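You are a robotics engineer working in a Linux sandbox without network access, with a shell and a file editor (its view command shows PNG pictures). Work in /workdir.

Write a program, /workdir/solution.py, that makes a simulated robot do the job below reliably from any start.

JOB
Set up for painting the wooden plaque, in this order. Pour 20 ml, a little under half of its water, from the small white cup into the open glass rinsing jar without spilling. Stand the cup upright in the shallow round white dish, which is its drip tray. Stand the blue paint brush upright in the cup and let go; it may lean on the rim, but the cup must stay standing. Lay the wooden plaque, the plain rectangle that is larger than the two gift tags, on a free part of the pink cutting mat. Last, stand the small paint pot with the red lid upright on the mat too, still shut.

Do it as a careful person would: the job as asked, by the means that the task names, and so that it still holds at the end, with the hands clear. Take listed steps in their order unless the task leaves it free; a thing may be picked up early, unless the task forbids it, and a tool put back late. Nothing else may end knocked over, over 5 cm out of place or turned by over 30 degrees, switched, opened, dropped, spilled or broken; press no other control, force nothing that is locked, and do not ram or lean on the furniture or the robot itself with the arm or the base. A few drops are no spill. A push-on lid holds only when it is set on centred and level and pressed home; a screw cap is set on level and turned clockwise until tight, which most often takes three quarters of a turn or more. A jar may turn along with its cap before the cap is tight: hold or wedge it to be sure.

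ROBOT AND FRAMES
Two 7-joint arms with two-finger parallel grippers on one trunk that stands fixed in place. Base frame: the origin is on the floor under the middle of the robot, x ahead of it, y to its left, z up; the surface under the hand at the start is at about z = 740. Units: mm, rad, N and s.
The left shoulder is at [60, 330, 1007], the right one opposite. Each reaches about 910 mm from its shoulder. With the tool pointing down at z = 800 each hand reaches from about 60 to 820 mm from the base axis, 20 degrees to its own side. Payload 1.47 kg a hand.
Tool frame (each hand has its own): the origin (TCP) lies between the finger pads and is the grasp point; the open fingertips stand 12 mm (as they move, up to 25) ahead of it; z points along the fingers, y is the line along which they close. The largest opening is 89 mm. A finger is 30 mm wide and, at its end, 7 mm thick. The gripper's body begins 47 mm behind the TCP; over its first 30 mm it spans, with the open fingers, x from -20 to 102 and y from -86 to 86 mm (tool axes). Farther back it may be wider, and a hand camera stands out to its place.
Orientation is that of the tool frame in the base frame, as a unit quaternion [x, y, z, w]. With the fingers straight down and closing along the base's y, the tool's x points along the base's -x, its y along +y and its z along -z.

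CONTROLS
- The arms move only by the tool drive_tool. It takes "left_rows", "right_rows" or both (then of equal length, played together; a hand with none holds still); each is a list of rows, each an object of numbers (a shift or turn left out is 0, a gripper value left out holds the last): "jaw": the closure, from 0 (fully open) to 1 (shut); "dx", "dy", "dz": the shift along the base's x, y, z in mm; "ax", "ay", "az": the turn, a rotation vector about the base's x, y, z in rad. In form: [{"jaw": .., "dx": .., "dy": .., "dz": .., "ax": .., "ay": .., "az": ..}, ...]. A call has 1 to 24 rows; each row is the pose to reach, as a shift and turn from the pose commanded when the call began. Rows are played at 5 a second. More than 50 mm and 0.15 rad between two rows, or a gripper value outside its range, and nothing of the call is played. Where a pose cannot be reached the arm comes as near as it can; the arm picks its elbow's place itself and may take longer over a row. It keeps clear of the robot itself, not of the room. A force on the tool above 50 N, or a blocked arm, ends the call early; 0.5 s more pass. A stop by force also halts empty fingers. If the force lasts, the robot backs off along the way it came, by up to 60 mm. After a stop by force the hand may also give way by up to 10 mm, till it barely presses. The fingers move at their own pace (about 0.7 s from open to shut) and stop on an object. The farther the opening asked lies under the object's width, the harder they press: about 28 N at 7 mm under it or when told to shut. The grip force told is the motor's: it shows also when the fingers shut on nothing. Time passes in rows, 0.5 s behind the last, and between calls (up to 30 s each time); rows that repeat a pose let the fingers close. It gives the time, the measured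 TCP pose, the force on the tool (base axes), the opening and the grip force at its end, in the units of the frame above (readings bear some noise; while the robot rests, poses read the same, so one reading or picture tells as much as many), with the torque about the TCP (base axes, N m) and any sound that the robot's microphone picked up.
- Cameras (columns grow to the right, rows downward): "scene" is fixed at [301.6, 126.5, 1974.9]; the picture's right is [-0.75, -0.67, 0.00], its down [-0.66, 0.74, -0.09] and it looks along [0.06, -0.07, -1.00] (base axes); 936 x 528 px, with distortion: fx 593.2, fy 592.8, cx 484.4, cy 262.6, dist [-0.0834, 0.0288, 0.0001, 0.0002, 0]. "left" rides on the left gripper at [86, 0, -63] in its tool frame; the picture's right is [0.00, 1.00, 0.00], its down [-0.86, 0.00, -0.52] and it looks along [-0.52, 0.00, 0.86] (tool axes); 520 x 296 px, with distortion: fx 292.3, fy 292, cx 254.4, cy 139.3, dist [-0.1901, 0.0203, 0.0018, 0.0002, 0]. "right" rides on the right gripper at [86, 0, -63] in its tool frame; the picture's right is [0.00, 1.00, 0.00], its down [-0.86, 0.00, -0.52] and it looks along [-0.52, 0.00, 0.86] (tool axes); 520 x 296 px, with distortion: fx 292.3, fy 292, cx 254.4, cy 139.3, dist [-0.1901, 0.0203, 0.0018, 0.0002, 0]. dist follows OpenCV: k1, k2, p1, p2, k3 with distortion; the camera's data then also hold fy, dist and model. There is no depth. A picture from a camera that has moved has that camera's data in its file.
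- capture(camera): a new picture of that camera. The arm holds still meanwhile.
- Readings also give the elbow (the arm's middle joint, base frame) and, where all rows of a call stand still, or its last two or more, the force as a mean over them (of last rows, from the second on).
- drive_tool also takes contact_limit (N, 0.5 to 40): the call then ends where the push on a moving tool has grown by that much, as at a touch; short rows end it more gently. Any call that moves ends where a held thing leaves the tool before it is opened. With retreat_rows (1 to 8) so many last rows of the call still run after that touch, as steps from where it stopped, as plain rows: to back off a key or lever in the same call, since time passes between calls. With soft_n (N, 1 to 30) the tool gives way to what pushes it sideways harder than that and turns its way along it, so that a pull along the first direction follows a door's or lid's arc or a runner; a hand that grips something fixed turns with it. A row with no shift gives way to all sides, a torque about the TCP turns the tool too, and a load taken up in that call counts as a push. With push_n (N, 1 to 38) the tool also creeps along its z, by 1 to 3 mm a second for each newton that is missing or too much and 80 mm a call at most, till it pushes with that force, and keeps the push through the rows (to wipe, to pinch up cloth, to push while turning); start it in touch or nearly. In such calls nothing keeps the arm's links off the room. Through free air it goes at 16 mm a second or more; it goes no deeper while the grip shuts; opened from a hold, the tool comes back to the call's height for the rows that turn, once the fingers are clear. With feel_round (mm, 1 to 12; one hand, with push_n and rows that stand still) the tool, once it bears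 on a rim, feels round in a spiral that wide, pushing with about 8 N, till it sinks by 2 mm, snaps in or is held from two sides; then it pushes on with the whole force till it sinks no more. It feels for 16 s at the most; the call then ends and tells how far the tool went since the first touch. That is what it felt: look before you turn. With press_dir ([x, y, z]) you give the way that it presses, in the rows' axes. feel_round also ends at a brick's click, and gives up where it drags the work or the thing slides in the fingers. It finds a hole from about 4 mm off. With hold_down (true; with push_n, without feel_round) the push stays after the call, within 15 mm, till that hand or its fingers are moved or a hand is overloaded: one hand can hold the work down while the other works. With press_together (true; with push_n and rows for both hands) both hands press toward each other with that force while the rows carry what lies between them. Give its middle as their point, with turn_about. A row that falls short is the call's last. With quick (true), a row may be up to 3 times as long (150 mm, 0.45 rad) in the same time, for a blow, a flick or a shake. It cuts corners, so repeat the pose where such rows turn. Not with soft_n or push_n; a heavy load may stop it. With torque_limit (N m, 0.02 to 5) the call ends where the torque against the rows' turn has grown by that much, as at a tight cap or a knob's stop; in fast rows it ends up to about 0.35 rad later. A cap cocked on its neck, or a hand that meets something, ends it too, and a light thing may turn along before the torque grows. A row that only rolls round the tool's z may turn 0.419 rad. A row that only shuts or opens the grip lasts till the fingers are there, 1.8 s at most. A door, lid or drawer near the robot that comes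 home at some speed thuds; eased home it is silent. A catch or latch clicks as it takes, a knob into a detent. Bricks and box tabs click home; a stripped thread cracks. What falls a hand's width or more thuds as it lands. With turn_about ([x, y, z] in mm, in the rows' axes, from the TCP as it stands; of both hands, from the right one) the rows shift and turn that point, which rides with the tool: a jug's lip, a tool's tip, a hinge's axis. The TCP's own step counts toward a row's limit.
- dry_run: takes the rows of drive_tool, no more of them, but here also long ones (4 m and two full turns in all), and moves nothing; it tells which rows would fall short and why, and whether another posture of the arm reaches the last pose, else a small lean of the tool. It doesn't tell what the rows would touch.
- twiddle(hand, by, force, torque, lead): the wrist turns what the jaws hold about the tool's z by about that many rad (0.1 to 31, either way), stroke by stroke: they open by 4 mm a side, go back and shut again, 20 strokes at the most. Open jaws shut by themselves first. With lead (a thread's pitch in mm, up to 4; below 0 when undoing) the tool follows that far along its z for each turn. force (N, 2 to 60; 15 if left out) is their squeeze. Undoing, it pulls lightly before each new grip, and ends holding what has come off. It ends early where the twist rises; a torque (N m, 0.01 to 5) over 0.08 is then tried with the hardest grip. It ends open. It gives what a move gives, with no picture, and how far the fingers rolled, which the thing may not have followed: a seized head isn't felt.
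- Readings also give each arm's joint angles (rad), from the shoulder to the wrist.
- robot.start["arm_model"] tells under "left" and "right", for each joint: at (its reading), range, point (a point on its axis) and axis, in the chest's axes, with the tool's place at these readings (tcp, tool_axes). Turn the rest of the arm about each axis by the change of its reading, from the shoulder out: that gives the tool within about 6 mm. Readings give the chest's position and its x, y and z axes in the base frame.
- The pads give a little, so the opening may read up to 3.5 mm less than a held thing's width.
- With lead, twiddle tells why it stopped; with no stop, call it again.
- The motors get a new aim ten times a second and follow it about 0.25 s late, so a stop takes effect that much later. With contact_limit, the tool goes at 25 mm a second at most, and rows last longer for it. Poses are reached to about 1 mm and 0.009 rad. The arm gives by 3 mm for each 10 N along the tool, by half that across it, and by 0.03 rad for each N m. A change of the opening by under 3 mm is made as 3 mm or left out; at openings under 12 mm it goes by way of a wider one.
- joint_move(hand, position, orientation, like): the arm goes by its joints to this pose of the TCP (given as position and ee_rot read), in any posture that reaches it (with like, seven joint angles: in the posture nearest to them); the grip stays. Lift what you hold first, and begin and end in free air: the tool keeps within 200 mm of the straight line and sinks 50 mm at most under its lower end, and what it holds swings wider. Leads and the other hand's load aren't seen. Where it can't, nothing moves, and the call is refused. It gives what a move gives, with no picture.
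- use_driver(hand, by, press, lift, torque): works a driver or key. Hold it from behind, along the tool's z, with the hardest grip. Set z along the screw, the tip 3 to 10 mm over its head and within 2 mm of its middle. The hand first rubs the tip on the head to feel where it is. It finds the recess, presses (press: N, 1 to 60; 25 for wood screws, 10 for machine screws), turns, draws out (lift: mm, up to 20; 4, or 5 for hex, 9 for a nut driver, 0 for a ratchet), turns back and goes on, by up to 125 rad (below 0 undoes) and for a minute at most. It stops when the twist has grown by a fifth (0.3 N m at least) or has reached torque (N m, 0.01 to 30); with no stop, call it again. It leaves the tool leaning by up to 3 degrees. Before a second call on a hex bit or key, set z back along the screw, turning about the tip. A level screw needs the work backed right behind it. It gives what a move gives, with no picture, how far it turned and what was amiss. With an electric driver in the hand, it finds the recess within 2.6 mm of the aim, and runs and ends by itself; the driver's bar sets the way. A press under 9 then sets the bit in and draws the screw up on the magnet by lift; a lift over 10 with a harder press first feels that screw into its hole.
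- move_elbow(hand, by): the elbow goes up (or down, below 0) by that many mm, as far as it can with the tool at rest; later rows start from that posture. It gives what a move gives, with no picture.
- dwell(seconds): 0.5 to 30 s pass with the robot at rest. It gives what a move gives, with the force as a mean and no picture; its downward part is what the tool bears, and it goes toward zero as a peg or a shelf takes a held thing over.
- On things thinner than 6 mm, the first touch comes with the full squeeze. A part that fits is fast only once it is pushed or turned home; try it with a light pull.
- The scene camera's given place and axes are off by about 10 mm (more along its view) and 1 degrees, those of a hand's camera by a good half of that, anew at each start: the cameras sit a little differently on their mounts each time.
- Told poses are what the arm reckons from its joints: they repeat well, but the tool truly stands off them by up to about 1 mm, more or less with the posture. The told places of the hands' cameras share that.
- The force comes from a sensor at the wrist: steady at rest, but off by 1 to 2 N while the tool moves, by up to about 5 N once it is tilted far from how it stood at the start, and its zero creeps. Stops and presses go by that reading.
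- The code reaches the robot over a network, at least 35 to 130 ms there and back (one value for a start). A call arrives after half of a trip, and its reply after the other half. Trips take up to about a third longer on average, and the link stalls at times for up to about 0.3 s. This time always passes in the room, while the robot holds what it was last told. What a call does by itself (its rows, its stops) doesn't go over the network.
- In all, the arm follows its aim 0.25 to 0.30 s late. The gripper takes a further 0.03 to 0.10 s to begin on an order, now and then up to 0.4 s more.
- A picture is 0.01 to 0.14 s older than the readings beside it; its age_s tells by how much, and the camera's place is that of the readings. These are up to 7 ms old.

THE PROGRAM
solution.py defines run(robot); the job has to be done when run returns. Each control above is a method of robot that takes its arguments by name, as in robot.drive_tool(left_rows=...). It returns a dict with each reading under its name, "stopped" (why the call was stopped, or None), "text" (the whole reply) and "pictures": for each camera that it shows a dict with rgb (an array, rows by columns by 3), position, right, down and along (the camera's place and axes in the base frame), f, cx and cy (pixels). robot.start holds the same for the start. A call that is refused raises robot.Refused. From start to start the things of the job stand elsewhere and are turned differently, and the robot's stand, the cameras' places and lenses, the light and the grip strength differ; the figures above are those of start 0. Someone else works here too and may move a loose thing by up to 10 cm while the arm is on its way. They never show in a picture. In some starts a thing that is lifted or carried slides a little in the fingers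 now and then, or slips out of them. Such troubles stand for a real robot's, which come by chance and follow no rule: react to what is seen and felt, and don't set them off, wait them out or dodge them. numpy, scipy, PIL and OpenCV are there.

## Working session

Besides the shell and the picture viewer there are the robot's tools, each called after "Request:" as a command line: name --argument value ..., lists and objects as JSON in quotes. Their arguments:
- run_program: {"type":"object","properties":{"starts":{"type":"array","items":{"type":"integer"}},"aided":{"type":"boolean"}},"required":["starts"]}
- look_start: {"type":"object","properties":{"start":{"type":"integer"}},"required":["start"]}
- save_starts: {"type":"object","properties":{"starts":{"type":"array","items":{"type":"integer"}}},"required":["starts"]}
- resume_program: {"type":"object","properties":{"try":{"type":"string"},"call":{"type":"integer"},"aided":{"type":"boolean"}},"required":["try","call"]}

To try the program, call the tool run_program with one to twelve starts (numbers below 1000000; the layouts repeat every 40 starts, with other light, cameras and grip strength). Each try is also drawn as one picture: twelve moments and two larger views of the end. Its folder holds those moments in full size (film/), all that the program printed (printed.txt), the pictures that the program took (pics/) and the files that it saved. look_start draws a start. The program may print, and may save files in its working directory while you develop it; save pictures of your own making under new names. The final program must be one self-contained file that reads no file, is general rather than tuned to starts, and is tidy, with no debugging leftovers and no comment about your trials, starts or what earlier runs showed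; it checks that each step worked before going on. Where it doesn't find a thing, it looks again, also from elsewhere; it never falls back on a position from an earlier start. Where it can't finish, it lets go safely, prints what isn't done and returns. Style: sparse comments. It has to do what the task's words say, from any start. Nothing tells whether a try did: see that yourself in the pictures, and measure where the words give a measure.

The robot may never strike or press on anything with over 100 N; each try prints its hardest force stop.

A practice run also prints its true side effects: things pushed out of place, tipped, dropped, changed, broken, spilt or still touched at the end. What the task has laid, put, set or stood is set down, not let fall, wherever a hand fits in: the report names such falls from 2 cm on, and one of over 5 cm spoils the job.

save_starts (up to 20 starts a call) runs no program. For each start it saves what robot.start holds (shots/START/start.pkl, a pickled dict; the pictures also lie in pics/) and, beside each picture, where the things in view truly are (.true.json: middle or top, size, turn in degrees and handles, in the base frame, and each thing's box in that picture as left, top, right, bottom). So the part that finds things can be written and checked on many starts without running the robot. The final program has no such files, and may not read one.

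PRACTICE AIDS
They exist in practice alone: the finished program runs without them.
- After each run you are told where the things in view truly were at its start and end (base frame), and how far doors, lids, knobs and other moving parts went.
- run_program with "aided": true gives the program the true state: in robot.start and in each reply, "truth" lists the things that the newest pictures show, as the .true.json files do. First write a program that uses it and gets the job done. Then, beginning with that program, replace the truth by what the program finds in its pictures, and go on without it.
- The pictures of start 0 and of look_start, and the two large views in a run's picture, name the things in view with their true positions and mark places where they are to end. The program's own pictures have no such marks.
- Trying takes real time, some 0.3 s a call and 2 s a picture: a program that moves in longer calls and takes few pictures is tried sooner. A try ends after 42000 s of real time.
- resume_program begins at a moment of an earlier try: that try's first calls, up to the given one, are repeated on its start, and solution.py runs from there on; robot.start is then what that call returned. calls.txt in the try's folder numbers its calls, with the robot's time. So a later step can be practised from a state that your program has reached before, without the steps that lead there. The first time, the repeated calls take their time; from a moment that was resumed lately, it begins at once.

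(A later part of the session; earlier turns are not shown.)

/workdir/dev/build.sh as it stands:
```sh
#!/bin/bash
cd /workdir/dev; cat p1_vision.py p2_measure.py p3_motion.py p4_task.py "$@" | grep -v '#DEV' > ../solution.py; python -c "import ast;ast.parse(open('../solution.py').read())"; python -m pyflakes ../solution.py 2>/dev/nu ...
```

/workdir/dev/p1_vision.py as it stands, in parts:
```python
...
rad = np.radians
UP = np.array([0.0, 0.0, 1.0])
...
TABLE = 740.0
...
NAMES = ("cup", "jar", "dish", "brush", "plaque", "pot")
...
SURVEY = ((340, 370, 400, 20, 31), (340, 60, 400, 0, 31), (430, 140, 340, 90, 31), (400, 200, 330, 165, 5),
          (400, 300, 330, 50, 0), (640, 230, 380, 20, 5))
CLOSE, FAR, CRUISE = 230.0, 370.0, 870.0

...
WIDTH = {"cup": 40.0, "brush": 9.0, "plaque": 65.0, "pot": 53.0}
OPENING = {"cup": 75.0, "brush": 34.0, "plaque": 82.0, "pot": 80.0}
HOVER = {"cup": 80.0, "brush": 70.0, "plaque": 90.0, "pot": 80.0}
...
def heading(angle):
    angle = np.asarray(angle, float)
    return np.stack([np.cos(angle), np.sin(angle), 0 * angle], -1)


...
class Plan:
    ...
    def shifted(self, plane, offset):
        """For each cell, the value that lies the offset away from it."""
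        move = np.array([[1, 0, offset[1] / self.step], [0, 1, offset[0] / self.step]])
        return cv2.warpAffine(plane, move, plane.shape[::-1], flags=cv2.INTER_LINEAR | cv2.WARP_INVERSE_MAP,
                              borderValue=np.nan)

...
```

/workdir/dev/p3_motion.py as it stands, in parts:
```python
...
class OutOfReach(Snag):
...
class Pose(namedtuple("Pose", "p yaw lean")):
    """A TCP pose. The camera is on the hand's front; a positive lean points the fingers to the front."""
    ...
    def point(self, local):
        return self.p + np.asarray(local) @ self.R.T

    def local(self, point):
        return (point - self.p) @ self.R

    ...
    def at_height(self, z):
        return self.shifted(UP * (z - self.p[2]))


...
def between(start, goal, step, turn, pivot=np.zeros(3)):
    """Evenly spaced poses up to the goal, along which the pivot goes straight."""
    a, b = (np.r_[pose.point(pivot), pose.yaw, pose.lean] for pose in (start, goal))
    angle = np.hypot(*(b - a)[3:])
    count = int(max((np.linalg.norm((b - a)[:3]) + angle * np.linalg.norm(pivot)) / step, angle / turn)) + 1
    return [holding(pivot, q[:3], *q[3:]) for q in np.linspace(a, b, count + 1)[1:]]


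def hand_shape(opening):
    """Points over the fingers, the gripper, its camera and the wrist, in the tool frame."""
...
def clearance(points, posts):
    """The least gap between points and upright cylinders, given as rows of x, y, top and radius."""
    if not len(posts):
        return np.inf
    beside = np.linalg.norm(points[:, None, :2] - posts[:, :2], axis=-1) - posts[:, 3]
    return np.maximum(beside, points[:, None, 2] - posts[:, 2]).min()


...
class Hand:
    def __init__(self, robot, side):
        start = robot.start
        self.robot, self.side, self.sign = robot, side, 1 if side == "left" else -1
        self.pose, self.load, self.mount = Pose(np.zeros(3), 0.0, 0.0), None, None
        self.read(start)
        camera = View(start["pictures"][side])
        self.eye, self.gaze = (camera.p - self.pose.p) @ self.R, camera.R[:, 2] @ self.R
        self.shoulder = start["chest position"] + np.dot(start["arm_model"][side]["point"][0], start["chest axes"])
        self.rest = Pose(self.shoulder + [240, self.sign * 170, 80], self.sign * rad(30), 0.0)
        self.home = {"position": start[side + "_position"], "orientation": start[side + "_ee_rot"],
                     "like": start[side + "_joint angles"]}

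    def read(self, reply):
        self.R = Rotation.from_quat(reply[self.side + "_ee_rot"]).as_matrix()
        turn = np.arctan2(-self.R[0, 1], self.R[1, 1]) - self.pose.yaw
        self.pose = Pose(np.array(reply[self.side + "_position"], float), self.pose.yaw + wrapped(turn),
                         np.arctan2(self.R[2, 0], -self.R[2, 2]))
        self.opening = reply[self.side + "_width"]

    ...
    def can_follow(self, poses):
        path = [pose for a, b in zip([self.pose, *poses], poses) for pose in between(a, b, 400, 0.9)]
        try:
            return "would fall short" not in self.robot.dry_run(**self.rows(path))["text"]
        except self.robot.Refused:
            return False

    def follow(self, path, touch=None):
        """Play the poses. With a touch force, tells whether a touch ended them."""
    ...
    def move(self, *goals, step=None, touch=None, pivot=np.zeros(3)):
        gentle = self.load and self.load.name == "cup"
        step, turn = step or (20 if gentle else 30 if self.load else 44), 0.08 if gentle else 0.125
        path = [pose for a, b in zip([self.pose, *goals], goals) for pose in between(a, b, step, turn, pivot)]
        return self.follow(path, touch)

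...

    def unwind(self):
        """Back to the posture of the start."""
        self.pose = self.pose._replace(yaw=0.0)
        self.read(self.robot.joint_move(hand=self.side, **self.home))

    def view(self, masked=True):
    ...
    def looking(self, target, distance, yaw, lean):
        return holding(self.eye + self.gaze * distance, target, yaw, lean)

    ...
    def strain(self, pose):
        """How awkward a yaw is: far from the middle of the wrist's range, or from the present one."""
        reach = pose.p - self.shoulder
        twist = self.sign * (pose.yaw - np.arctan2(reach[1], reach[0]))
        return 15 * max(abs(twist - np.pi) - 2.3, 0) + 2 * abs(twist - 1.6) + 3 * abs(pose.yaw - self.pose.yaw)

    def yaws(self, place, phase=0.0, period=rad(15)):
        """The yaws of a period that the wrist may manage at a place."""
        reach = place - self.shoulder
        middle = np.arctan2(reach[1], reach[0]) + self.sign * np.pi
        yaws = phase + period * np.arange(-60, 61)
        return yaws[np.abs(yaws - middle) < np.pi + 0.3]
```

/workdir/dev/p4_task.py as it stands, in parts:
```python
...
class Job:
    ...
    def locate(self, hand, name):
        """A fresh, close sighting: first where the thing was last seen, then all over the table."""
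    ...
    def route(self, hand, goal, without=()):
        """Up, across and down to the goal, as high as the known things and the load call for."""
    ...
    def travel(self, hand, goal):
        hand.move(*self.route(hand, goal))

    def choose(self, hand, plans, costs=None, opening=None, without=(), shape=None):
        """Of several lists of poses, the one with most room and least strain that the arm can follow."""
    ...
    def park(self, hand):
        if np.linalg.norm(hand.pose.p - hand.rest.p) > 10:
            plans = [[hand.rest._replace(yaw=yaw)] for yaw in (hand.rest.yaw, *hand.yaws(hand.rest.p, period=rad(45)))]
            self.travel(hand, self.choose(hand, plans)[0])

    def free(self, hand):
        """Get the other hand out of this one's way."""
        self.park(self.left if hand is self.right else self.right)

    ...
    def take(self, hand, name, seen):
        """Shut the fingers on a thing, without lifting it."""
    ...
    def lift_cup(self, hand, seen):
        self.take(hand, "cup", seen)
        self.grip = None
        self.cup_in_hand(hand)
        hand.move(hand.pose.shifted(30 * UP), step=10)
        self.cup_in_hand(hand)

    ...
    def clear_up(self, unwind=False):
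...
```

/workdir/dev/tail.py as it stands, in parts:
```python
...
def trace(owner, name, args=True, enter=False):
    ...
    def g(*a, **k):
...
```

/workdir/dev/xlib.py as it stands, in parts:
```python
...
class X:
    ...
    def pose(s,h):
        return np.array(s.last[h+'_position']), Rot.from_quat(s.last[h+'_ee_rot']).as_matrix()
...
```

```bash
cd /workdir/dev && cat p4_task.py
```

```text
# ---------------------------------------------------------------- the job

class Job:
    def __init__(self, robot):
        self.robot = robot
        self.left, self.right = Hand(robot, "left"), Hand(robot, "right")
        self.leads = {name: [] for name in NAMES}
        self.base = dict.fromkeys(NAMES, TABLE)
        self.mat = np.empty((0, 3))
        self.handle = self.full = self.grip = None
        self.poured = 0.0

    # Knowing where things are

    def note(self, view, names=NAMES):
        """Take in what a view shows; gives the things that it shows for sure."""
        sure = {}
        for name in names:
            if name not in self.held() and not (name == "brush" and self.handle is not None):
                sightings = find(view, name, self.base[name])
                if sightings and sightings[0].score > SURE[name] and view.grain_size(sightings[0].at) < 1.7:
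                    sure[name], self.leads[name] = sightings[0], sightings[:1]
                elif not self.leads[name] or self.leads[name][0].score <= SURE[name]:
                    doubtful = [s._replace(score=min(s.score, SURE[name])) for s in sightings]
                    self.leads[name] = sorted(self.leads[name] + doubtful, key=lambda s: -s.score)
        return sure

    def held(self):
        return [hand.load.name for hand in (self.left, self.right) if hand.load]

    def posts(self, without=()):
        """The known things as upright cylinders."""
        posts = []
        for name, leads in self.leads.items():
            if leads and name not in (*without, *self.held()):
                at, angle, _ = leads[0]
                if name in ROUND:
                    posts.append([*at, ROUND[name].radius])
                else:
                    runs, radius = ((-20, 20), 38) if name == "plaque" else (range(-85, 86, 17), 8)
                    posts += [[*(at + run * heading(angle)), radius] for run in runs]
        if self.handle is not None:
            posts += [[*point, 12] for point in self.handle]
        return np.array(posts)

    def survey(self, hand):
        """Look over the hand's side of the table from several sides, which also calibrates its camera."""
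        self.free(hand)
        views = []
        for round_ in range(2):
            for x, y, distance, yaw, lean in SURVEY:
                target = np.array([x + 40 * round_, hand.sign * y, TABLE])
                pose = hand.looking(target, distance, hand.sign * rad(yaw), rad(lean))
                if hand.can_follow([pose]):
                    hand.move(pose)
                    views.append(hand.view())
            hand.mount = calibrate(views)
            if hand.mount is not None:
                break
        else:
            raise Snag(f"the {hand.side} camera's pictures don't agree")
        points = plane_grid(WORK_AREA, TABLE + MAT_TOP, 10.0)
        for view in views:
            view.correct(hand.mount)
            self.note(view)
            self.mat = np.concatenate([self.mat, points[bare_mat(view, points)]])

    def look(self, hand, target, distance, lean=None, keep_off=None):
        if lean is None:
            lean = hand.pose.lean if hand.load else rad(20)
        yaws = [hand.pose.yaw, *hand.yaws(target, period=rad(30))]
        if keep_off is not None:
            yaws = [yaw for yaw in yaws if abs(wrapped(yaw - keep_off)) > 1]
        self.travel(hand, self.choose(hand, [[hand.looking(target, distance, yaw, lean)] for yaw in yaws])[0])
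        return hand.view()

    def locate(self, hand, name):
        """A fresh, close sighting: first where the thing was last seen, then all over the table."""
        for target, distance in self.places_to_look(hand, name):
            try:
                sure = self.note(self.look(hand, target, distance))
                if name in sure and (distance > CLOSE or np.linalg.norm((sure[name].at - target)[:2]) > 50):
                    sure = self.note(self.look(hand, sure[name].at, CLOSE))
            except OutOfReach:
                continue
            if name in sure:
                return sure[name]
        raise Snag(f"the {name} is nowhere to be seen")

    def places_to_look(self, hand, name):
        tried = []

        def leads():
            for lead in self.leads[name][:4]:
                if all(np.linalg.norm(lead.at - at) > 40 for at in tried):
                    tried.append(lead.at)
                    yield from ((lead.at, distance) for distance in (CLOSE, FAR))

        yield from leads()
        self.leads[name] = []
        self.note(View(self.robot.capture(camera="scene")["pictures"]["scene"]), [name])
        yield from leads()
        last = tried[0] if tried else hand.pose.p
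        for target in sorted(box((280, 520), range(-450, 451, 180), [TABLE]), key=lambda at: np.linalg.norm(at - last)):
            yield target, FAR
        yield from leads()

    # Getting about

    def route(self, hand, goal, without=()):
        """Up, across and down to the goal, as high as the known things and the load call for."""
        start, shape, posts = hand.pose, hand.shape(), self.posts(without)
        z = max(start.p[2], goal.p[2])
        if not hand.load and np.linalg.norm((goal.p - start.p)[:2]) > 60:
            z = max(z, CRUISE)
        while True:
            legs = [start.at_height(z), goal.at_height(z)]
            shapes = [pose.point(shape) for pose in between(*legs, 25, 0.25)]
            if all(clearance(points, posts) > 12 and points[:, 2].min() > TABLE + 15 for points in shapes):
                return [pose for pose in legs if pose.p[2] > min(start.p[2], goal.p[2]) + 2 and
                        np.linalg.norm(pose.p - start.p) > 2 and np.linalg.norm(pose.p - goal.p) > 2] + [goal]
            z += 10

    def travel(self, hand, goal):
        hand.move(*self.route(hand, goal))

    def choose(self, hand, plans, costs=None, opening=None, without=(), shape=None):
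        """Of several lists of poses, the one with most room and least strain that the arm can follow."""
        shape, posts = hand.shape(opening) if shape is None else shape, self.posts(without)
        ranked = []
        for k, plan in enumerate(plans):
            gap = min(clearance(pose.point(shape), posts) for pose in plan)
            if gap > 1:
                ranked.append((hand.strain(plan[0]) + 3 * max(25 - gap, 0) + (costs[k] if costs else 0), k))
        for _, k in sorted(ranked)[:30]:
            if hand.can_follow(self.route(hand, plans[k][0]) + plans[k][1:]):
                return plans[k]
        raise OutOfReach(f"the {hand.side} hand has no free way")

    def park(self, hand):
        if np.linalg.norm(hand.pose.p - hand.rest.p) > 10:
            plans = [[hand.rest._replace(yaw=yaw)] for yaw in (hand.rest.yaw, *hand.yaws(hand.rest.p, period=rad(45)))]
            self.travel(hand, self.choose(hand, plans)[0])

    def free(self, hand):
        """Get the other hand out of this one's way."""
        self.park(self.left if hand is self.right else self.right)

    # Taking and leaving

    def grasps(self, hand, name, seen):
        """The poses in which a thing can be taken, each with a cost."""
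        if name == "cup":
            return [(holding([0, 0, 6], seen.at - 26 * UP, yaw, CUP_LEAN), 0) for yaw in hand.yaws(seen.at)]
        if name == "pot":
            return [(Pose(seen.at - 10 * UP, yaw, 0.0), 0) for yaw in hand.yaws(seen.at)]
        foot = np.r_[seen.at[:2], self.base[name]]
        if name == "plaque":
            return [(Pose(foot + tip_ahead(OPENING[name]) * UP, yaw, 0.0), 0)
                    for yaw in hand.yaws(foot, seen.angle, np.pi)]
        return [(holding([-15, 0, tip_ahead(OPENING[name])], foot + along * heading(seen.angle), yaw, rad(lean)),
                 3 * abs(skew) + abs(lean - 30) + abs(along))
                for lean in (30, 20) for skew in (0, -7, 7, -14, 14) for along in (-2, -17, 13)
                for yaw in hand.yaws(foot, seen.angle + np.pi + rad(skew), 2 * np.pi)]

    def hover_over(self, hand, name, seen):
        """Go above a grasp and see that the thing is still there; gives the grasp and the latest sighting."""
        for _ in range(4):
            grasps, costs = zip(*self.grasps(hand, name, seen))
            hover, grasp = self.choose(hand, [[g.shifted(HOVER[name] * UP), g] for g in grasps], costs,
                                       OPENING[name], (name, "dish") if self.base[name] > TABLE + 5 else (name,))
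            self.travel(hand, hover)
            fresh = self.note(hand.view(), [name]).get(name)
            if fresh and np.linalg.norm(fresh.at - seen.at) < 8:
                turn = wrapped(2 * (fresh.angle - seen.angle)) / 2
                if abs(turn) < rad(6):
                    return grasp._replace(yaw=grasp.yaw + turn).shifted(fresh.at - seen.at), fresh
            seen = self.locate(hand, name)
        raise Snag(f"the {name} is not where it was seen")

    def take(self, hand, name, seen):
        """Shut the fingers on a thing, without lifting it."""
        grasp, seen = self.hover_over(hand, name, seen)
        hand.open_to(OPENING[name])
        hand.move(grasp.at_height(hand.pose.p[2]))
        if name in ROUND:
            if hand.move(grasp, step=15, touch=4):
                raise Snag(f"the hand met something on its way to the {name}")
        else:
            if not hand.move(grasp.shifted(-5 * UP), step=15, touch=3) or hand.pose.p[2] > grasp.p[2] + 4:
                raise Snag(f"the fingertips did not find the table beside the {name}")
            hand.move(hand.pose.shifted(UP * (tip_ahead(WIDTH[name]) - tip_ahead(OPENING[name]) + 1)))
        hand.open_to(0)
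        if not hand.grips(WIDTH[name]):
            raise Snag(f"the fingers missed the {name}")
        centre = seen.at - hand.R[:, 1] * hand.pose.local(seen.at)[1]
        shape = hand.pose.local(body(name, centre, hand.pose.yaw))
        hand.load = Load(name, shape, WIDTH[name], hand.pose)
        return centre

    def set_down(self, hand, pose, slack=15):
        """Lower the load till it rests, let go and draw back."""
        hand.move(pose.shifted(slack * UP))
        if not hand.move(pose.shifted(-7 * UP), step=4, touch=3):
            raise Snag(f"the {hand.load.name} did not come to rest")
        self.release(hand)

    def release(self, hand, way=UP):
        name, hand.load = hand.load.name, None
        hand.open_to(min(WIDTH[name] + 20, OPENING[name]))
        hand.move(hand.pose.shifted(60 * way), step=20)
        hand.open_to(FULL_OPENING)

    def recover(self, hand):
        """Put any load back where it came from and get the hand clear."""
        if hand.load:
            name, source = hand.load.name, hand.load.source
            self.travel(hand, source.shifted(45 * UP))
            hand.move(source.shifted(-7 * UP), step=5, touch=3)
            self.release(hand)
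        else:
            if hand.opening < 80:
                hand.open_to(hand.opening + 12)
            hand.move(hand.pose.at_height(max(hand.pose.p[2], CRUISE)), step=20)

    # The cup

    def read_level(self, hand, seen):
        """The depth of the water below the rim of the standing cup."""
        depths = []
        for lean in (0, 10, 5):
            view = self.look(hand, seen.at, 135, rad(lean))
            fresh = self.note(view, ["cup"]).get("cup")
            if fresh:
                away = fresh.at - view.p
                spokes = heading(np.arctan2(away[1], away[0]) + np.linspace(-0.65, 0.65, 60))
                depths.append(water_depth(view, fresh.at, UP, spokes))
            seen = fresh or self.locate(hand, "cup")
            depths = [depth for depth in depths if depth]
            if len(depths) > 1 and abs(depths[-1] - depths[-2]) < 1.5:
                return np.mean(depths[-2:]), seen
        raise Snag("the water level in the cup is unclear")

    def cup_in_hand(self, hand):
        """The middle of the held cup's rim in the tool frame; it has to sit much as it was taken."""
        guess = self.grip[0] if self.grip else hand.load.shape[:12].mean(0)
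        rim, pitch, share = fit_held_rim(hand.view(masked=False), hand.R, hand.pose.point(guess), CUP_LEAN)
        rim = hand.pose.local(rim)
        self.grip = self.grip or (rim, pitch)
        if share < 0.25 or np.linalg.norm(rim - self.grip[0]) > 9 or abs(pitch - self.grip[1]) > rad(5):
            raise Snag("the cup shifted in the fingers")
        upright = Pose(np.zeros(3), 0.0, CUP_LEAN)
        hand.load = hand.load._replace(shape=upright.local(body("cup", upright.point(rim), 0.0)))
        return rim

    def lift_cup(self, hand, seen):
        self.take(hand, "cup", seen)
        self.grip = None
        self.cup_in_hand(hand)
        hand.move(hand.pose.shifted(30 * UP), step=10)
        self.cup_in_hand(hand)

    def still_there(self, hand, name, seen):
        """The middle of a round thing that may be partly hidden, if it stands where it was seen."""
        centre, share = fit_rim(hand.view(), name, seen.at)
        return centre if share > 0.3 and np.linalg.norm(centre - seen.at) < 6 else None

    def tip_cup(self, hand, tilt):
        """Tilt the cup about its lip over the jar, and right it again."""
        def lip_over(jar, yaw, angle, beyond=LIP_BEYOND):
            above = ROUND["cup"].height * np.cos(angle) + 6
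            return holding(lip, jar - beyond * heading(yaw) + above * UP, yaw, CUP_LEAN - angle)

        seen, lip = self.leads["jar"][0], self.grip[0] + ROUND["cup"].radius * np.array([np.cos(CUP_LEAN), 0, np.sin(CUP_LEAN)])
        lip_offset = lip - self.grip[0]
        for _ in range(4):
            plans = [[lip_over(seen.at, yaw, 0.0, -40).shifted(10 * UP), lip_over(seen.at, yaw, 0.0),
                      lip_over(seen.at, yaw, tilt)] for yaw in hand.yaws(seen.at)]
            station = self.choose(hand, plans, without=["jar"])[0]
            self.travel(hand, station)
            lip = self.cup_in_hand(hand) + lip_offset
            jar = self.still_there(hand, "jar", seen)
            if jar is not None:
                break
            seen = self.locate(hand, "jar")
        else:
            raise Snag("the jar is not where it was seen")
        yaw = station.yaw
        raising = [lip_over(jar, yaw, angle) for angle in np.arange(0, rad(31), rad(5))]
        hand.move(*raising)
        try:
            pouring = [lip_over(jar, yaw, angle) for angle in np.linspace(rad(30), tilt, POUR_ROWS + 1)[1:]]
            hand.follow(pouring + pouring[-1:] * (24 - POUR_ROWS))
        finally:
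            angles = np.arange(CUP_LEAN - hand.pose.lean, 0, -rad(7))[1:]
            hand.follow([lip_over(jar, yaw, angle) for angle in (*angles, 0.0)])

    def pour(self):
        hand = self.right
        self.free(hand)
        self.locate(hand, "jar")
        depth, cup = self.read_level(hand, self.locate(hand, "cup"))
        self.full = self.full or depth
        self.poured = ML_PER_MM * (depth - self.full)
        if self.poured < AMOUNT - SHORTFALL:
            self.lift_cup(hand, cup)
            self.tip_cup(hand, tilt_to_leave(self.full + AMOUNT / ML_PER_MM))
            self.cup_in_hand(hand)

    def stand_cup(self):
        hand = self.right
        if not hand.load:
            self.lift_cup(hand, self.locate(hand, "cup"))
        for _ in range(4):
            dish = self.locate(hand, "dish")
            rim, top = self.cup_in_hand(hand), TABLE + DISH_FLOOR + ROUND["cup"].height
            poses = [holding(rim, np.r_[dish.at[:2], top], yaw, CUP_LEAN) for yaw in hand.yaws(dish.at)]
            hover, goal = self.choose(hand, [[pose.shifted(50 * UP), pose] for pose in poses], opening=60,
                                      without=["dish"])
            self.travel(hand, hover)
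            middle = self.still_there(hand, "dish", dish)
            if middle is not None:
                break
        else:
            raise Snag("the dish is not where it was seen")
        top = np.r_[middle[:2], top]
        self.set_down(hand, holding(self.cup_in_hand(hand), top, goal.yaw, CUP_LEAN))
        self.base["cup"], self.leads["cup"] = TABLE + DISH_FLOOR, [Sighting(top, 0.0, 1.0)]
        cup = self.locate(hand, "cup")
        if np.linalg.norm((cup.at - self.leads["dish"][0].at)[:2]) > 12:
            raise Snag("the cup is not on the dish's floor")
        self.poured = ML_PER_MM * (self.read_level(hand, cup)[0] - self.full)

    # The brush

    def brush_in_hand(self, hand):
        """The held brush's tip and pitch in the tool frame; it has to sit much as it was taken."""
        pinch, pitch, first = self.grip
        found = brush_in_fingers(hand.view(masked=False), hand.pose, pinch, pitch, first and first[2])
        if found is None or (first and np.linalg.norm(found[0] - first[0]) > 22):
            raise Snag("the brush shifted in the fingers")
        self.grip = pinch, pitch, first or found
        return found[:2]

    def stand_brush(self):
        hand = self.right
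        self.free(hand)
        self.handle = None
        centre = self.take(hand, "brush", self.locate(hand, "brush"))
        level = hand.pose.local(hand.pose.p + hand.pose.front)
        pinch = hand.pose.local(centre)
        self.grip = pinch + level * (-9 - pinch[0]) / level[0], np.pi / 2 - hand.pose.lean, None
        self.brush_in_hand(hand)
        hand.move(hand.pose.shifted(30 * UP), step=15)

        def tip_at(rim, yaw, ahead, above):
            return holding(tip, rim - ahead * heading(yaw) + above * UP, yaw, BRUSH_SLANT - pitch)

        tip, pitch = self.brush_in_hand(hand)
        for _ in range(4):
            cup = self.locate(hand, "cup")
            yaws = hand.yaws(cup.at)
            plans = [[tip_at(cup.at, yaw, 45, 14), tip_at(cup.at, yaw, 9, 3 - CUP_DEPTH)] for yaw in yaws]
            pots = [lead.at for lead in self.leads["pot"][:1]]
            costs = [sum(max(170 - np.linalg.norm((cup.at + 70 * heading(yaw) - pot)[:2]), 0) / 3 for pot in pots)
                     for yaw in yaws]
            station = self.choose(hand, plans, costs, shape=hand_shape(OPENING["brush"]))[0]
            self.travel(hand, station)
            tip, pitch = self.brush_in_hand(hand)
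            rim = self.still_there(hand, "cup", cup)
            if rim is not None:
                break
        else:
            raise Snag("the cup is not where it was seen")
        hand.move(tip_at(rim, station.yaw, -4, 14), step=15)
        if hand.move(tip_at(rim, station.yaw, 9, 3 - CUP_DEPTH), step=5, touch=3):
            if hand.pose.point(tip)[2] > rim[2] - 40:
                hand.move(tip_at(rim, station.yaw, -4, 20), step=10)
                raise Snag("the brush met something on its way into the cup")
        self.release(hand, -hand.R[:, 2])
        self.handle = rim + np.linspace(0, 115, 6)[:, None] * (UP + 0.55 * heading(station.yaw))
        hand.move(hand.pose.at_height(TABLE + BRUSH_LENGTH + 90))
        self.check_brush()

    def check_brush(self):
        hand = self.right
        self.free(hand)
        rim = self.leads["cup"][0].at
        views = [self.look(hand, rim + 30 * UP, 270, rad(10))]
        views.append(self.look(hand, rim + 30 * UP, 270, rad(10), keep_off=hand.pose.yaw))
        rim, share = max((fit_rim(view, "cup", rim) for view in views), key=lambda fit: fit[1])
        line, score = standing_brush(views, rim)
        self.handle = line[8:] if share > 0.5 and score > 0.5 else None
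        if self.handle is None:
            raise Snag("the brush is not standing in the cup")

    # The mat

    def spots_on_mat(self, hand, name):
        """The best free places for a thing: with room all round, and near the arm."""
        if name == "plaque":
            outline, angles = plaque_outline(0.0, 6)[0].reshape(-1, 3), rad(np.arange(0, 180, 10))
            outline = np.concatenate([outline, box((-0.5, 0.5), (-0.5, 0.5), [0]) * PLAQUE])
        else:
            outline, angles = circle(20) * ROUND[name].radius, [0.0]
        if len(self.mat) < 100:
            self.survey(hand)
        if len(self.mat) < 100:
            raise Snag("the mat is nowhere to be seen")
        target = np.median(self.mat, 0) - [40, 0, 0]
        views = [self.look(hand, target, FAR, rad(15))]
        views.append(self.look(hand, target, FAR, rad(15), keep_off=hand.pose.yaw))
        spots = free_spots(views, outline, angles)
        if not spots:
            self.mat = self.mat[:0]
            raise Snag(f"the mat has no room for the {name}")
        rated = [(2 * max(18 - margin, 0) + np.linalg.norm(at - hand.shoulder) / 15, at, angle)
                 for at, angle, margin in spots]
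        best = []
        for cost, at, angle in sorted(rated, key=lambda spot: spot[0]):
            if len(best) < 8 and all(np.linalg.norm(at - spot[1]) > 25 for spot in best):
                best.append((cost, at, angle))
        return best

    def put_on_mat(self, name):
        hand = self.left
        self.free(hand)
        spots = self.spots_on_mat(hand, name)
        top = hand_top = self.take(hand, name, self.locate(hand, name))
        top, height = hand.pose.local(hand_top), hand_top[2] - self.base[name]
        hand.move(hand.pose.shifted(30 * UP), step=15)
        period = np.pi if name == "plaque" else rad(30)
        poses, costs = zip(*[(holding(top, at + height * UP, yaw, 0.0), cost)
                             for cost, at, angle in spots for yaw in hand.yaws(at, angle, period)])
        hover, goal = self.choose(hand, [[pose.shifted(30 * UP), pose] for pose in poses], costs,
                                  shape=hand_shape(WIDTH[name] + 18))
        self.travel(hand, hover)
        self.set_down(hand, goal, 25)
        self.base[name], self.leads[name] = TABLE + MAT_TOP, [Sighting(goal.point(top), goal.yaw, 1.0)]
        self.check_on_mat(name)

    def check_on_mat(self, name):
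        view = self.look(self.left, self.leads[name][0].at, CLOSE)
        seen = self.note(view, [name]).get(name)
        if not seen:
            raise Snag(f"the {name} is not where it was set down")
        if name == "plaque":
            points, normals = plaque_outline(seen.angle, 12)
            ring = (points + 4 * normals).reshape(-1, 3)
        else:
            ring = circle(48) * (ROUND[name].radius + 4)
        ring += np.r_[seen.at[:2], TABLE + MAT_TOP]
        view.hide(body(name, seen.at, seen.angle))
        if bare_mat(view, ring).sum() < max(0.85 * np.isfinite(view.sample(ring, "red")).sum(), 12):
            raise Snag(f"the {name} is not on a free part of the mat")

    # The whole

    def prepare(self):
        for hand in (self.left, self.right):
            if hand.mount is None:
                self.survey(hand)

    def attempt(self, step, tries=5):
        for left in range(tries - 1, -1, -1):
            try:
                return step()
            except (Snag, self.robot.Refused) as snag:
                print(f"Setback: {snag}")
                self.clear_up(isinstance(snag, OutOfReach))
                if not left:
                    raise

    def clear_up(self, unwind=False):
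        for hand in (self.left, self.right):
            for _ in range(2):
                try:
                    self.recover(hand)
                    if unwind:
                        self.park(hand)
                    break
                except (Snag, self.robot.Refused) as snag:
                    print(f"Setback: {snag}")


def run(robot):
    job = Job(robot)
    steps = [("looking over the table", job.prepare), ("pouring 20 ml into the jar", job.pour),
             ("standing the cup in the dish", job.stand_cup), ("standing the brush in the cup", job.stand_brush),
             ("laying the plaque on the mat", lambda: job.put_on_mat("plaque")),
             ("standing the pot on the mat", lambda: job.put_on_mat("pot"))]
    try:
        while steps:
            job.attempt(steps[0][1])
            steps.pop(0)
        print(f"Done; about {job.poured:.1f} ml poured.")
    except (Snag, robot.Refused):
        print("Not done: " + ", ".join(what for what, _ in steps))
    for hand in (job.left, job.right):
        job.park(hand)
```

```bash
cd /workdir/dev && cat tail.py nopour.py t6.py
```

```text
# ======== dev instrumentation
import pickle, time, traceback, functools
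np.set_printoptions(precision=1, suppress=True, linewidth=200)
LOG = open("log.txt", "w"); SHOTS = []; DEPTH = [0]; CLOCK = [0.0]; TRUTH = {}
TN = {'cup': 'cup of clean water', 'jar': 'rinsing jar', 'dish': 'bead dish', 'pot': 'paint pot lid', 'plaque': 'wooden plaque', 'brush': 'paint brush'}
def fmt(x):
    if isinstance(x, Pose): return f"<{x.p.round().astype(int)} y{np.degrees(x.yaw):.0f} l{np.degrees(x.lean):.0f}>"
    if isinstance(x, Sighting): return f"S({x.at} a{np.degrees(x.angle):.0f} s{x.score:.2f})"
    if isinstance(x, Hand): return x.side[0].upper()
    if isinstance(x, (View, Job)): return ""
    if isinstance(x, dict): return "{" + ",".join(f"{k}:{fmt(v)}" for k, v in x.items()) + "}"
    if isinstance(x, (list, tuple)): return "[" + " ".join(map(fmt, x)) + "]" if len(x) < 5 else f"[{len(x)}..{fmt(x[-1])}]"
    if isinstance(x, np.ndarray): return str(x) if x.size < 7 else f"arr{x.shape}"
    if isinstance(x, (float, np.floating)): return f"{x:.2f}"
    return str(x)
def log(*a): print(f"{CLOCK[0]:6.1f}", " " * DEPTH[0] + " ".join(map(str, a)), file=LOG, flush=True)
def trace(owner, name, args=True, enter=False):
    f = owner[name] if isinstance(owner, dict) else getattr(owner, name)
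    def g(*a, **k):
        s = name + ("(" + " ".join(fmt(x) for x in a) + (fmt(k) if k else "") + ")" if args else "")
        if enter: log(">", s)
        DEPTH[0] += 1
        try: r = f(*a, **k)
        except Exception as e:
            DEPTH[0] -= 1; log("!!", s, repr(e)); raise
        DEPTH[0] -= 1
        if not enter or r is not None: log(s if not enter else "< " + name, "=", fmt(r))
        return r
    owner.__setitem__(name, g) if isinstance(owner, dict) else setattr(owner, name, g)
for n in "survey locate take set_down recover read_level tip_cup pour stand_cup stand_brush check_brush put_on_mat check_on_mat park".split(): trace(Job, n, enter=True)
for n in "note still_there cup_in_hand brush_in_hand spots_on_mat".split(): trace(Job, n)
trace(Job, "choose", False)
for n in "water_depth fit_held_rim brush_in_fingers standing_brush calibrate tilt_to_leave".split(): trace(globals(), n, False)
class Spy:
    def __init__(s, robot): s.r = robot; s.start = robot.start; s.Refused = robot.Refused; s.job = None
    def __getattr__(s, name):
        def call(**k):
            t0 = time.time(); r = getattr(s.r, name)(**k); CLOCK[0] = r.get("time_s", CLOCK[0])
            if name == "capture":
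                cam = k["camera"]; h = getattr(s.job, cam, None)
                SHOTS.append(dict(tag=traceback.extract_stack()[-3].name + "/" + traceback.extract_stack()[-4].name, cam=cam, pic=r["pictures"][cam], truth=r.get("truth"),
                                  **(dict(p=h.pose.p, R=h.R, w=h.opening, mount=h.mount, pose=tuple(h.pose)) if h else {})))
                moved = []
                for t in r.get("truth") or []:
                    c = np.array(t.get("centre", t.get("top")), float); o = TRUTH.get(t["name"])
                    if o is not None and t["name"] in TN.values() and (np.linalg.norm(c - o[0]) > 1.5 or abs(t["tilt"] - o[1]) > 1):
                        moved.append(f"{t['name']}@{c} tilt{t['tilt']} yaw{t['yaw']}" + (f" rel{h.pose.local(c)}" if h and h.load else ""))
                    TRUTH[t["name"]] = c, t.get("tilt", 0)
                log("pic", len(SHOTS) - 1, cam, *moved)
            elif name == "dry_run":
                if "would fall short" in r["text"]: log("dry no:", r["text"].replace("\n", " | ")[:230])
            else:
                side = "left" if "left_rows" in k or k.get("hand") == "left" else "right"; rows = k.get(side + "_rows", [])
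                log(name[:5], side[0].upper(), len(rows), k.get("contact_limit", ""), np.array(r[side + "_position"]), "w", r[side + "_width"], "j", np.array(r[side + "_joint angles"]),
                    *(["F", r[side + "_ft_force"], r["stopped"][:90]] if r["stopped"] else []), *[l for l in r["text"].split("\n") if "sound" in l or "hear" in l], f"{time.time() - t0:.0f}s" if time.time() - t0 > 5 else "")
            return r
        return call
_init = Job.__init__
def _keep(self, robot): robot.job = self; _init(self, robot)
Job.__init__ = _keep
_run = run
def run(robot):
    try: _run(Spy(robot))
    except Exception:
        log(traceback.format_exc()); print(traceback.format_exc()[-600:])
    finally: pickle.dump(SHOTS, open("shots.pkl", "wb"))
tilt_to_leave = lambda depth: rad(32)
def run(robot):
    np.set_printoptions(precision=1, suppress=True, linewidth=200)
    out=open('log.txt','w')
    job=Job(robot); R,L=job.right,job.left
    def J(tag,h=R):
        r=robot.dwell(seconds=.5); h.read(r); print(tag,h.pose.p,round(np.degrees(h.pose.yaw)),round(np.degrees(h.pose.lean)),np.array(r[h.side+'_joint angles']),np.array(r[h.side+'_elbow']),r['time_s'],file=out)
    def go(p,y,l,h=R):
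        try: h.move(Pose(np.array(p,float),rad(y),rad(l)))
        except Snag as e: print(e,file=out)
        J('go',h)
    def jm(p,y,l,h=R):
        pose=Pose(np.array(p,float),rad(y),rad(l)); d=pose.p-h.shoulder; az=np.arctan2(d[1],d[0])
        like=[-h.sign*az,0,0,2.0,0,1.4,h.sign*(pose.yaw-az)-np.pi]
        try:
            r=robot.joint_move(hand=h.side,position=pose.p.tolist(),orientation=Rotation.from_matrix(pose.R).as_quat().tolist(),like=[float(x) for x in like]); h.pose=pose
        except robot.Refused as e: print('ref',e,file=out)
        J('jm',h)
    jm([330,480,1060],60,0,L)
    jm([400,-330,1040],-90,0)
    go([316,-390,880],-90,40); go([350,-40,880],-90,40); go([350,-47,875],-90,-25); go([350,-40,880],-90,40); go([520,-205,860],-90,40); go([520,-217,880],-90,0); go([361,162,900],-90,20)
    go([361,162,900],32,30); go([361,162,800],32,30); go([361,162,900],32,30); go([500,-200,950],-40,30); go([500,-200,870],-40,-42)
    go([500,-200,1040],-40,-42); jm([400,-330,1040],-90,0)
    go([300,-400,900],-90,40); go([220,200,900],-200,30); go([220,200,800],-200,30); go([220,200,900],-200,30); go([400,-450,950],-100,30); go([400,-450,870],-70,-42)
    go([400,-450,1040],-70,-42); jm([400,-330,1040],-90,0)
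    go([216,-122,880],-90,20); go([216,-122,880],-281,30); go([216,-122,790],-281,30);  go([216,-122,900],-281,30); go([330,-350,900],-100,30); go([330,-350,870],-60,-42)
    go([330,-350,1040],-60,-42); jm([330,-480,1060],-60,0)
    go([300,400,900],90,20,L); go([300,400,790],200,0,L); go([620,80,790],180,0,L); go([410,-50,900],90,20,L); go([410,-50,790],120,0,L); go([620,420,790],90,0,L)
```

```bash
cd /workdir/dev && python - <<'E'
import re
s=open('p3_motion.py').read()
s=s.replace('''        self.rest = Pose(self.shoulder + [240, self.sign * 170, 80], self.sign * rad(30), 0.0)
        self.home = {"position": start[side + "_position"], "orientation": start[side + "_ee_rot"],
                     "like": start[side + "_joint angles"]}
''','''        self.rest = Pose(self.shoulder + [310, self.sign * 120, 45], self.sign * rad(75), 0.0)
''')
s=s.replace('''    def unwind(self):
        """Back to the posture of the start."""
        self.pose = self.pose._replace(yaw=0.0)
        self.read(self.robot.joint_move(hand=self.side, **self.home))
''','''    def park(self):
        """Up and aside, into a posture with the elbow high and the joints mid-range."""
        if np.linalg.norm(self.pose.p - self.rest.p) < 10:
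            return
        if self.pose.p[2] < FREE_AIR:
            self.move(self.pose.at_height(FREE_AIR + 5))
        bearing = self.bearing(self.rest.p)
        like = np.array([-self.sign * bearing, 0, 0, 2.0, 0, 1.4, self.sign * (self.rest.yaw - bearing) - np.pi])
        reply = self.robot.joint_move(hand=self.side, position=self.rest.p.tolist(), like=like.tolist(),
                                      orientation=Rotation.from_matrix(self.rest.R).as_quat().tolist())
        self.pose = self.rest
        self.read(reply)

    def bearing(self, place):
        return np.arctan2(place[1] - self.shoulder[1], place[0] - self.shoulder[0])
''')
s=s.replace('''        reach = pose.p - self.shoulder
        twist = self.sign * (pose.yaw - np.arctan2(reach[1], reach[0]))
''','''        twist = self.sign * (pose.yaw - self.bearing(pose.p))
''')
s=s.replace('''        reach = place - self.shoulder
        middle = np.arctan2(reach[1], reach[0]) + self.sign * np.pi
''','''        middle = self.bearing(place) + self.sign * np.pi
''')
open('p3_motion.py','w').write(s)
s=open('p1_vision.py').read()
s=s.replace("CLOSE, FAR, CRUISE = 230.0, 370.0, 870.0","CLOSE, FAR = 230.0, 370.0\nCRUISE, FREE_AIR = 870.0, 1010.0")
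open('p1_vision.py','w').write(s)
s=open('p4_task.py').read()
a=s.index("    def route(self"); b=s.index("    # Taking and leaving")
s=s[:a]+'''    def route(self, hand, goal, then=()):
        """A way up, across and down to the goal that clears the known things and that the arm can follow."""
        start, shape, posts = hand.pose, hand.shape(), self.posts()
        middle = Pose(*((a + b) / 2 for a, b in zip(start, goal)))
        low = max(start.p[2], goal.p[2])
        if not hand.load and np.linalg.norm((goal.p - start.p)[:2]) > 60:
            low = max(low, CRUISE)
        for via in ([], [middle.shifted(110 * heading(hand.bearing(middle.p)))]):
            for z in np.arange(low, low + 300, 10):
                legs = [pose.at_height(z) for pose in (start, *via, goal)]
                shapes = [pose.point(shape) for a, b in zip(legs, legs[1:]) for pose in between(a, b, 25, 0.25)]
                if all(clearance(points, posts) > 12 and points[:, 2].min() > TABLE + 15 for points in shapes):
                    way = legs[z < start.p[2] + 2:len(legs) - (z < goal.p[2] + 2)] + [goal]
                    if hand.can_follow([*way, *then]):
                        return way
                    break
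        return None

    def approach(self, hand, plans, costs=None, shape=None, without=()):
        """Of several lists of poses, pick one with much room and little strain, and go to its first pose."""
        shape, posts = hand.shape() if shape is None else shape, self.posts(without)
        ranked = []
        for k, plan in enumerate(plans):
            gap = min(clearance(pose.point(shape), posts) for pose in plan)
            if gap > 1:
                ranked.append((hand.strain(plan[0]) + 3 * max(25 - gap, 0) + (costs[k] if costs else 0), k))
        for _, k in sorted(ranked)[:30]:
            way = self.route(hand, plans[k][0], plans[k][1:])
            if way:
                hand.move(*way)
                return plans[k]
        raise OutOfReach(f"the {hand.side} hand has no free way")

    def begin(self, hand):
        """Start a step with the other hand out of the way and this one in an easy posture."""
        (self.left if hand is self.right else self.right).park()
        hand.park()
        return hand

'''+s[b:]
s=s.replace('''        self.travel(hand, self.choose(hand, [[hand.looking(target, distance, yaw, lean)] for yaw in yaws])[0])
''','''        self.approach(hand, [[hand.looking(target, distance, yaw, lean)] for yaw in yaws])
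''')
s=s.replace('''            hover, grasp = self.choose(hand, [[g.shifted(HOVER[name] * UP), g] for g in grasps], costs,
                                       OPENING[name], (name, "dish") if self.base[name] > TABLE + 5 else (name,))
            self.travel(hand, hover)
''','''            without = (name, "dish") if self.base[name] > TABLE + 5 else (name,)
            _, grasp = self.approach(hand, [[g.shifted(HOVER[name] * UP), g] for g in grasps], costs,
                                     hand_shape(OPENING[name]), without)
''')
s=s.replace('''            self.travel(hand, source.shifted(45 * UP))
''','''            self.approach(hand, [[source.shifted(45 * UP)]], without=NAMES)
''')
s=s.replace('''            station = self.choose(hand, plans, without=["jar"])[0]
            self.travel(hand, station)
''','''            station = self.approach(hand, plans, without=["jar"])[0]
''')
s=s.replace('''            hover, goal = self.choose(hand, [[pose.shifted(50 * UP), pose] for pose in poses], opening=60,
                                      without=["dish"])
            self.travel(hand, hover)
''','''            _, goal = self.approach(hand, [[pose.shifted(50 * UP), pose] for pose in poses], shape=hand.shape(60),
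                                    without=["dish"])
''')
s=s.replace('''            station = self.choose(hand, plans, costs, shape=hand_shape(OPENING["brush"]))[0]
            self.travel(hand, station)
''','''            station = self.approach(hand, plans, costs, hand_shape(OPENING["brush"]))[0]
''')
s=s.replace('''        hover, goal = self.choose(hand, [[pose.shifted(30 * UP), pose] for pose in poses], costs,
                                  shape=hand_shape(WIDTH[name] + 18))
        self.travel(hand, hover)
''','''        _, goal = self.approach(hand, [[pose.shifted(30 * UP), pose] for pose in poses], costs,
                                hand_shape(WIDTH[name] + 18))
''')
s=s.replace('''        top = hand_top = self.take(hand, name, self.locate(hand, name))
        top, height = hand.pose.local(hand_top), hand_top[2] - self.base[name]
''','''        centre = self.take(hand, name, self.locate(hand, name))
        top, height = hand.pose.local(centre), centre[2] - self.base[name]
''')
s=s.replace('''        self.free(hand)
        views = []
        for round_ in range(2):
            for x, y, distance, yaw, lean in SURVEY:
                target = np.array([x + 40 * round_, hand.sign * y, TABLE])
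''','''        self.begin(hand)
        views = []
        for farther in (0, 40):
            for x, y, distance, yaw, lean in SURVEY:
                target = np.array([x + farther, hand.sign * y, TABLE])
''')
s=s.replace('''        hand = self.right
        self.free(hand)
        self.locate(hand, "jar")''','''        hand = self.begin(self.right)
        self.locate(hand, "jar")''')
s=s.replace('''        hand = self.right
        self.free(hand)
        self.handle = None''','''        hand = self.begin(self.right)
        self.handle = None''')
s=s.replace('''        hand = self.right
        self.free(hand)
        rim = self.leads''','''        hand = self.begin(self.right)
        rim = self.leads''')
s=s.replace('''        hand = self.left
        self.free(hand)
        spots''','''        hand = self.begin(self.left)
        spots''')
s=s.replace("self.clear_up(isinstance(snag, OutOfReach))","self.clear_up()")
s=s.replace('''    def clear_up(self, unwind=False):''','''    def clear_up(self):''')
s=s.replace('''                    if unwind:
                        self.park(hand)
''','''                    hand.park()
''')
s=s.replace('''    for hand in (job.left, job.right):
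        job.park(hand)''','''    job.clear_up()''')
s=s.replace('''        if not hand.load:
            self.lift_cup(hand, self.locate(hand, "cup"))''','''        if not hand.load:
            self.lift_cup(self.begin(hand), self.locate(hand, "cup"))''')
open('p4_task.py','w').write(s)
s=open('tail.py').read()
s=s.replace(' check_on_mat park"',' check_on_mat"').replace('trace(Job, "choose", False)','trace(Job, "approach", False)')
open('tail.py','w').write(s)
open('nocup.py','w').write('Job.pour = Job.stand_cup = lambda self: None\n')
E
grep -n "free(\|travel\|choose" p4_task.py; ./build.sh nocup.py tail.py
```

```text
(no output)
```

Request:
run_program --starts '[0,1]' --aided true

```text
start 0: the program ran to its end; ended at 69 s after 40 calls; force stops 0; side effects: none; picture: runs/013_start0/film.png
truly, at the start (base frame, mm): cup of clean water middle [316.0, -384.0, 770.0], turned 141.0 degrees; rinsing jar middle [350.0, -24.0, 782.0], turned 100.0 degrees; bead dish middle [520.0, -200.0, 752.0], turned -90.0 degrees; paint brush middle [360.0, 177.0, 745.0], turned -148.0 degrees; water cup top [316.0, -384.0, 744.0], turned 141.0 degrees; wooden plaque middle [391.0, 422.0, 743.0], turned 37.0 degrees; pink cutting mat top [750.0, 300.0, 742.0], turned -90.0 degrees; paint pot middle [510.0, 0.0, 760.0], turned -90.0 degrees; paint pot lid middle [510.0, 0.0, 776.0], turned -90.0 degrees; wooden gift tag middle [615.0, -200.0, 741.0], turned -96.0 degrees; wooden gift tag middle [610.0, -295.0, 741.0], turned -85.0 degrees; paper folding stick middle [635.0, -75.0, 743.0], turned -4.0 degrees; paper strip middle [650.0, 36.0, 740.0], its own corners [[552.0, 72.0, 740.0], [745.0, -10.0, 740.0], [749.0, -1.0, 740.0], [556.0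, 81.0, 740.0]], 100% lying open; glue stick cap middle [755.0, -65.0, 816.0], turned -90.0 degrees
truly, at the end (base frame, mm): cup of clean water middle [316.0, -384.0, 770.0], turned 141.0 degrees; rinsing jar middle [350.0, -24.0, 782.0], turned 100.0 degrees; bead dish middle [520.0, -200.0, 752.0], turned -90.0 degrees; paint brush middle [360.0, 177.0, 745.0], turned -148.0 degrees; water cup top [316.0, -384.0, 744.0], turned 141.0 degrees; wooden plaque middle [391.0, 422.0, 743.0], turned 37.0 degrees; pink cutting mat top [750.0, 300.0, 742.0], turned -90.0 degrees; paint pot middle [510.0, 0.0, 760.0], turned -90.0 degrees; wooden gift tag middle [610.0, -295.0, 741.0], turned -85.0 degrees
nd, [[hand.looking(target, distance, yaw, lean)] for yaw in yaws])
    ~~~~~~~~~~~~~^^^^^^^^^^^^^^^^^^^^^^^^^^^^^^^^^^^^^^^^^^^^^^^^^^^^^^^^^^^^^^^^^^^^^
  File "solution.py", line 1252, in g
    try: r = f(*a, **k)
             ~^^^^^^^^^
  File "solution.py", line 873, in approach
    way = self.route(hand, plans[k][0], plans[k][1:])
  File "solution.py", line 858, in route
    way = legs[z < start.p[2] + 2:len(legs) - (z < goal.p[2] + 2)] + [goal]
          ~~~~^^^^^^^^^^^^^^^^^^^^^^^^^^^^^^^^^^^^^^^^^^^^^^^^^^^^
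TypeError: slice indices must be integers or None or have an __index__ method

start 1: the program ran to its end; ended at 71 s after 40 calls; force stops 0; side effects: none; picture: runs/013_start1/film.png
truly, at the start (base frame, mm): cup of clean water middle [392.0, -383.0, 770.0], turned -157.0 degrees; rinsing jar middle [266.0, -26.0, 782.0], turned 114.0 degrees; bead dish middle [457.0, -273.0, 752.0], turned -91.0 degrees; paint brush middle [396.0, 71.0, 745.0], turned 5.0 degrees; water cup top [392.0, -383.0, 744.0], turned -157.0 degrees; wooden plaque middle [468.0, 259.0, 743.0], turned 154.0 degrees; pink cutting mat top [700.0, 300.0, 742.0], turned -90.0 degrees; paint pot middle [460.0, 0.0, 760.0], turned -90.0 degrees; paint pot lid middle [460.0, 0.0, 776.0], turned -90.0 degrees; wooden gift tag middle [565.0, -200.0, 741.0], turned -96.0 degrees; paper strip middle [600.0, 36.0, 740.0], its own corners [[502.0, 72.0, 740.0], [695.0, -10.0, 740.0], [699.0, -1.0, 740.0], [506.0, 81.0, 740.0]], 100% lying open; wooden gift tag middle [560.0, -295.0, 741.0], turned -85.0 degrees; paper folding stick middle [585.0, -75.0, 743.0], turned -4.0 degrees; glue stick cap middle [705.0, -65.0, 816.0], turned -90.0 degrees; glue stick middle [705.0, -65.0, 778.0], turned -90.0 degrees; eraser middle [700.0, -140.0, 745.0], turned -22.0 degrees
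truly, at the end (base frame, mm): cup of clean water middle [392.0, -383.0, 770.0], turned -157.0 degrees; rinsing jar middle [266.0, -26.0, 782.0], turned 114.0 degrees; bead dish middle [457.0, -273.0, 752.0], turned -91.0 degrees; paint brush middle [396.0, 71.0, 745.0], turned 5.0 degrees; water cup top [392.0, -383.0, 744.0], turned -157.0 degrees; wooden plaque middle [468.0, 259.0, 743.0], turned 154.0 degrees; pink cutting mat top [700.0, 300.0, 742.0], turned -90.0 degrees; paint pot middle [460.0, 0.0, 760.0], turned -90.0 degrees; wooden gift tag middle [560.0, -295.0, 741.0], turned -85.0 degrees; green-backed scouring sponge middle [680.0, -425.0, 756.0]; wooden gift tag middle [565.0, -200.0, 741.0], turned -96.0 degrees
nd, [[hand.looking(target, distance, yaw, lean)] for yaw in yaws])
    ~~~~~~~~~~~~~^^^^^^^^^^^^^^^^^^^^^^^^^^^^^^^^^^^^^^^^^^^^^^^^^^^^^^^^^^^^^^^^^^^^^
  File "solution.py", line 1252, in g
    try: r = f(*a, **k)
             ~^^^^^^^^^
  File "solution.py", line 873, in approach
    way = self.route(hand, plans[k][0], plans[k][1:])
  File "solution.py", line 858, in route
    way = legs[z < start.p[2] + 2:len(legs) - (z < goal.p[2] + 2)] + [goal]
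          ~~~~^^^^^^^^^^^^^^^^^^^^^^^^^^^^^^^^^^^^^^^^^^^^^^^^^^^^
TypeError: slice indices must be integers or None or have an __index__ method
```

```bash
cd /workdir/dev && python - <<'E'
s=open('p4_task.py').read()
s=s.replace('''                    way = legs[z < start.p[2] + 2:len(legs) - (z < goal.p[2] + 2)] + [goal]
''','''                    way = [pose for pose in legs if min(np.linalg.norm(pose.p - end.p) for end in (start, goal)) > 2]
                    way.append(goal)
''')
open('p4_task.py','w').write(s)
E
./build.sh nocup.py tail.py
```

```text
(no output)
```

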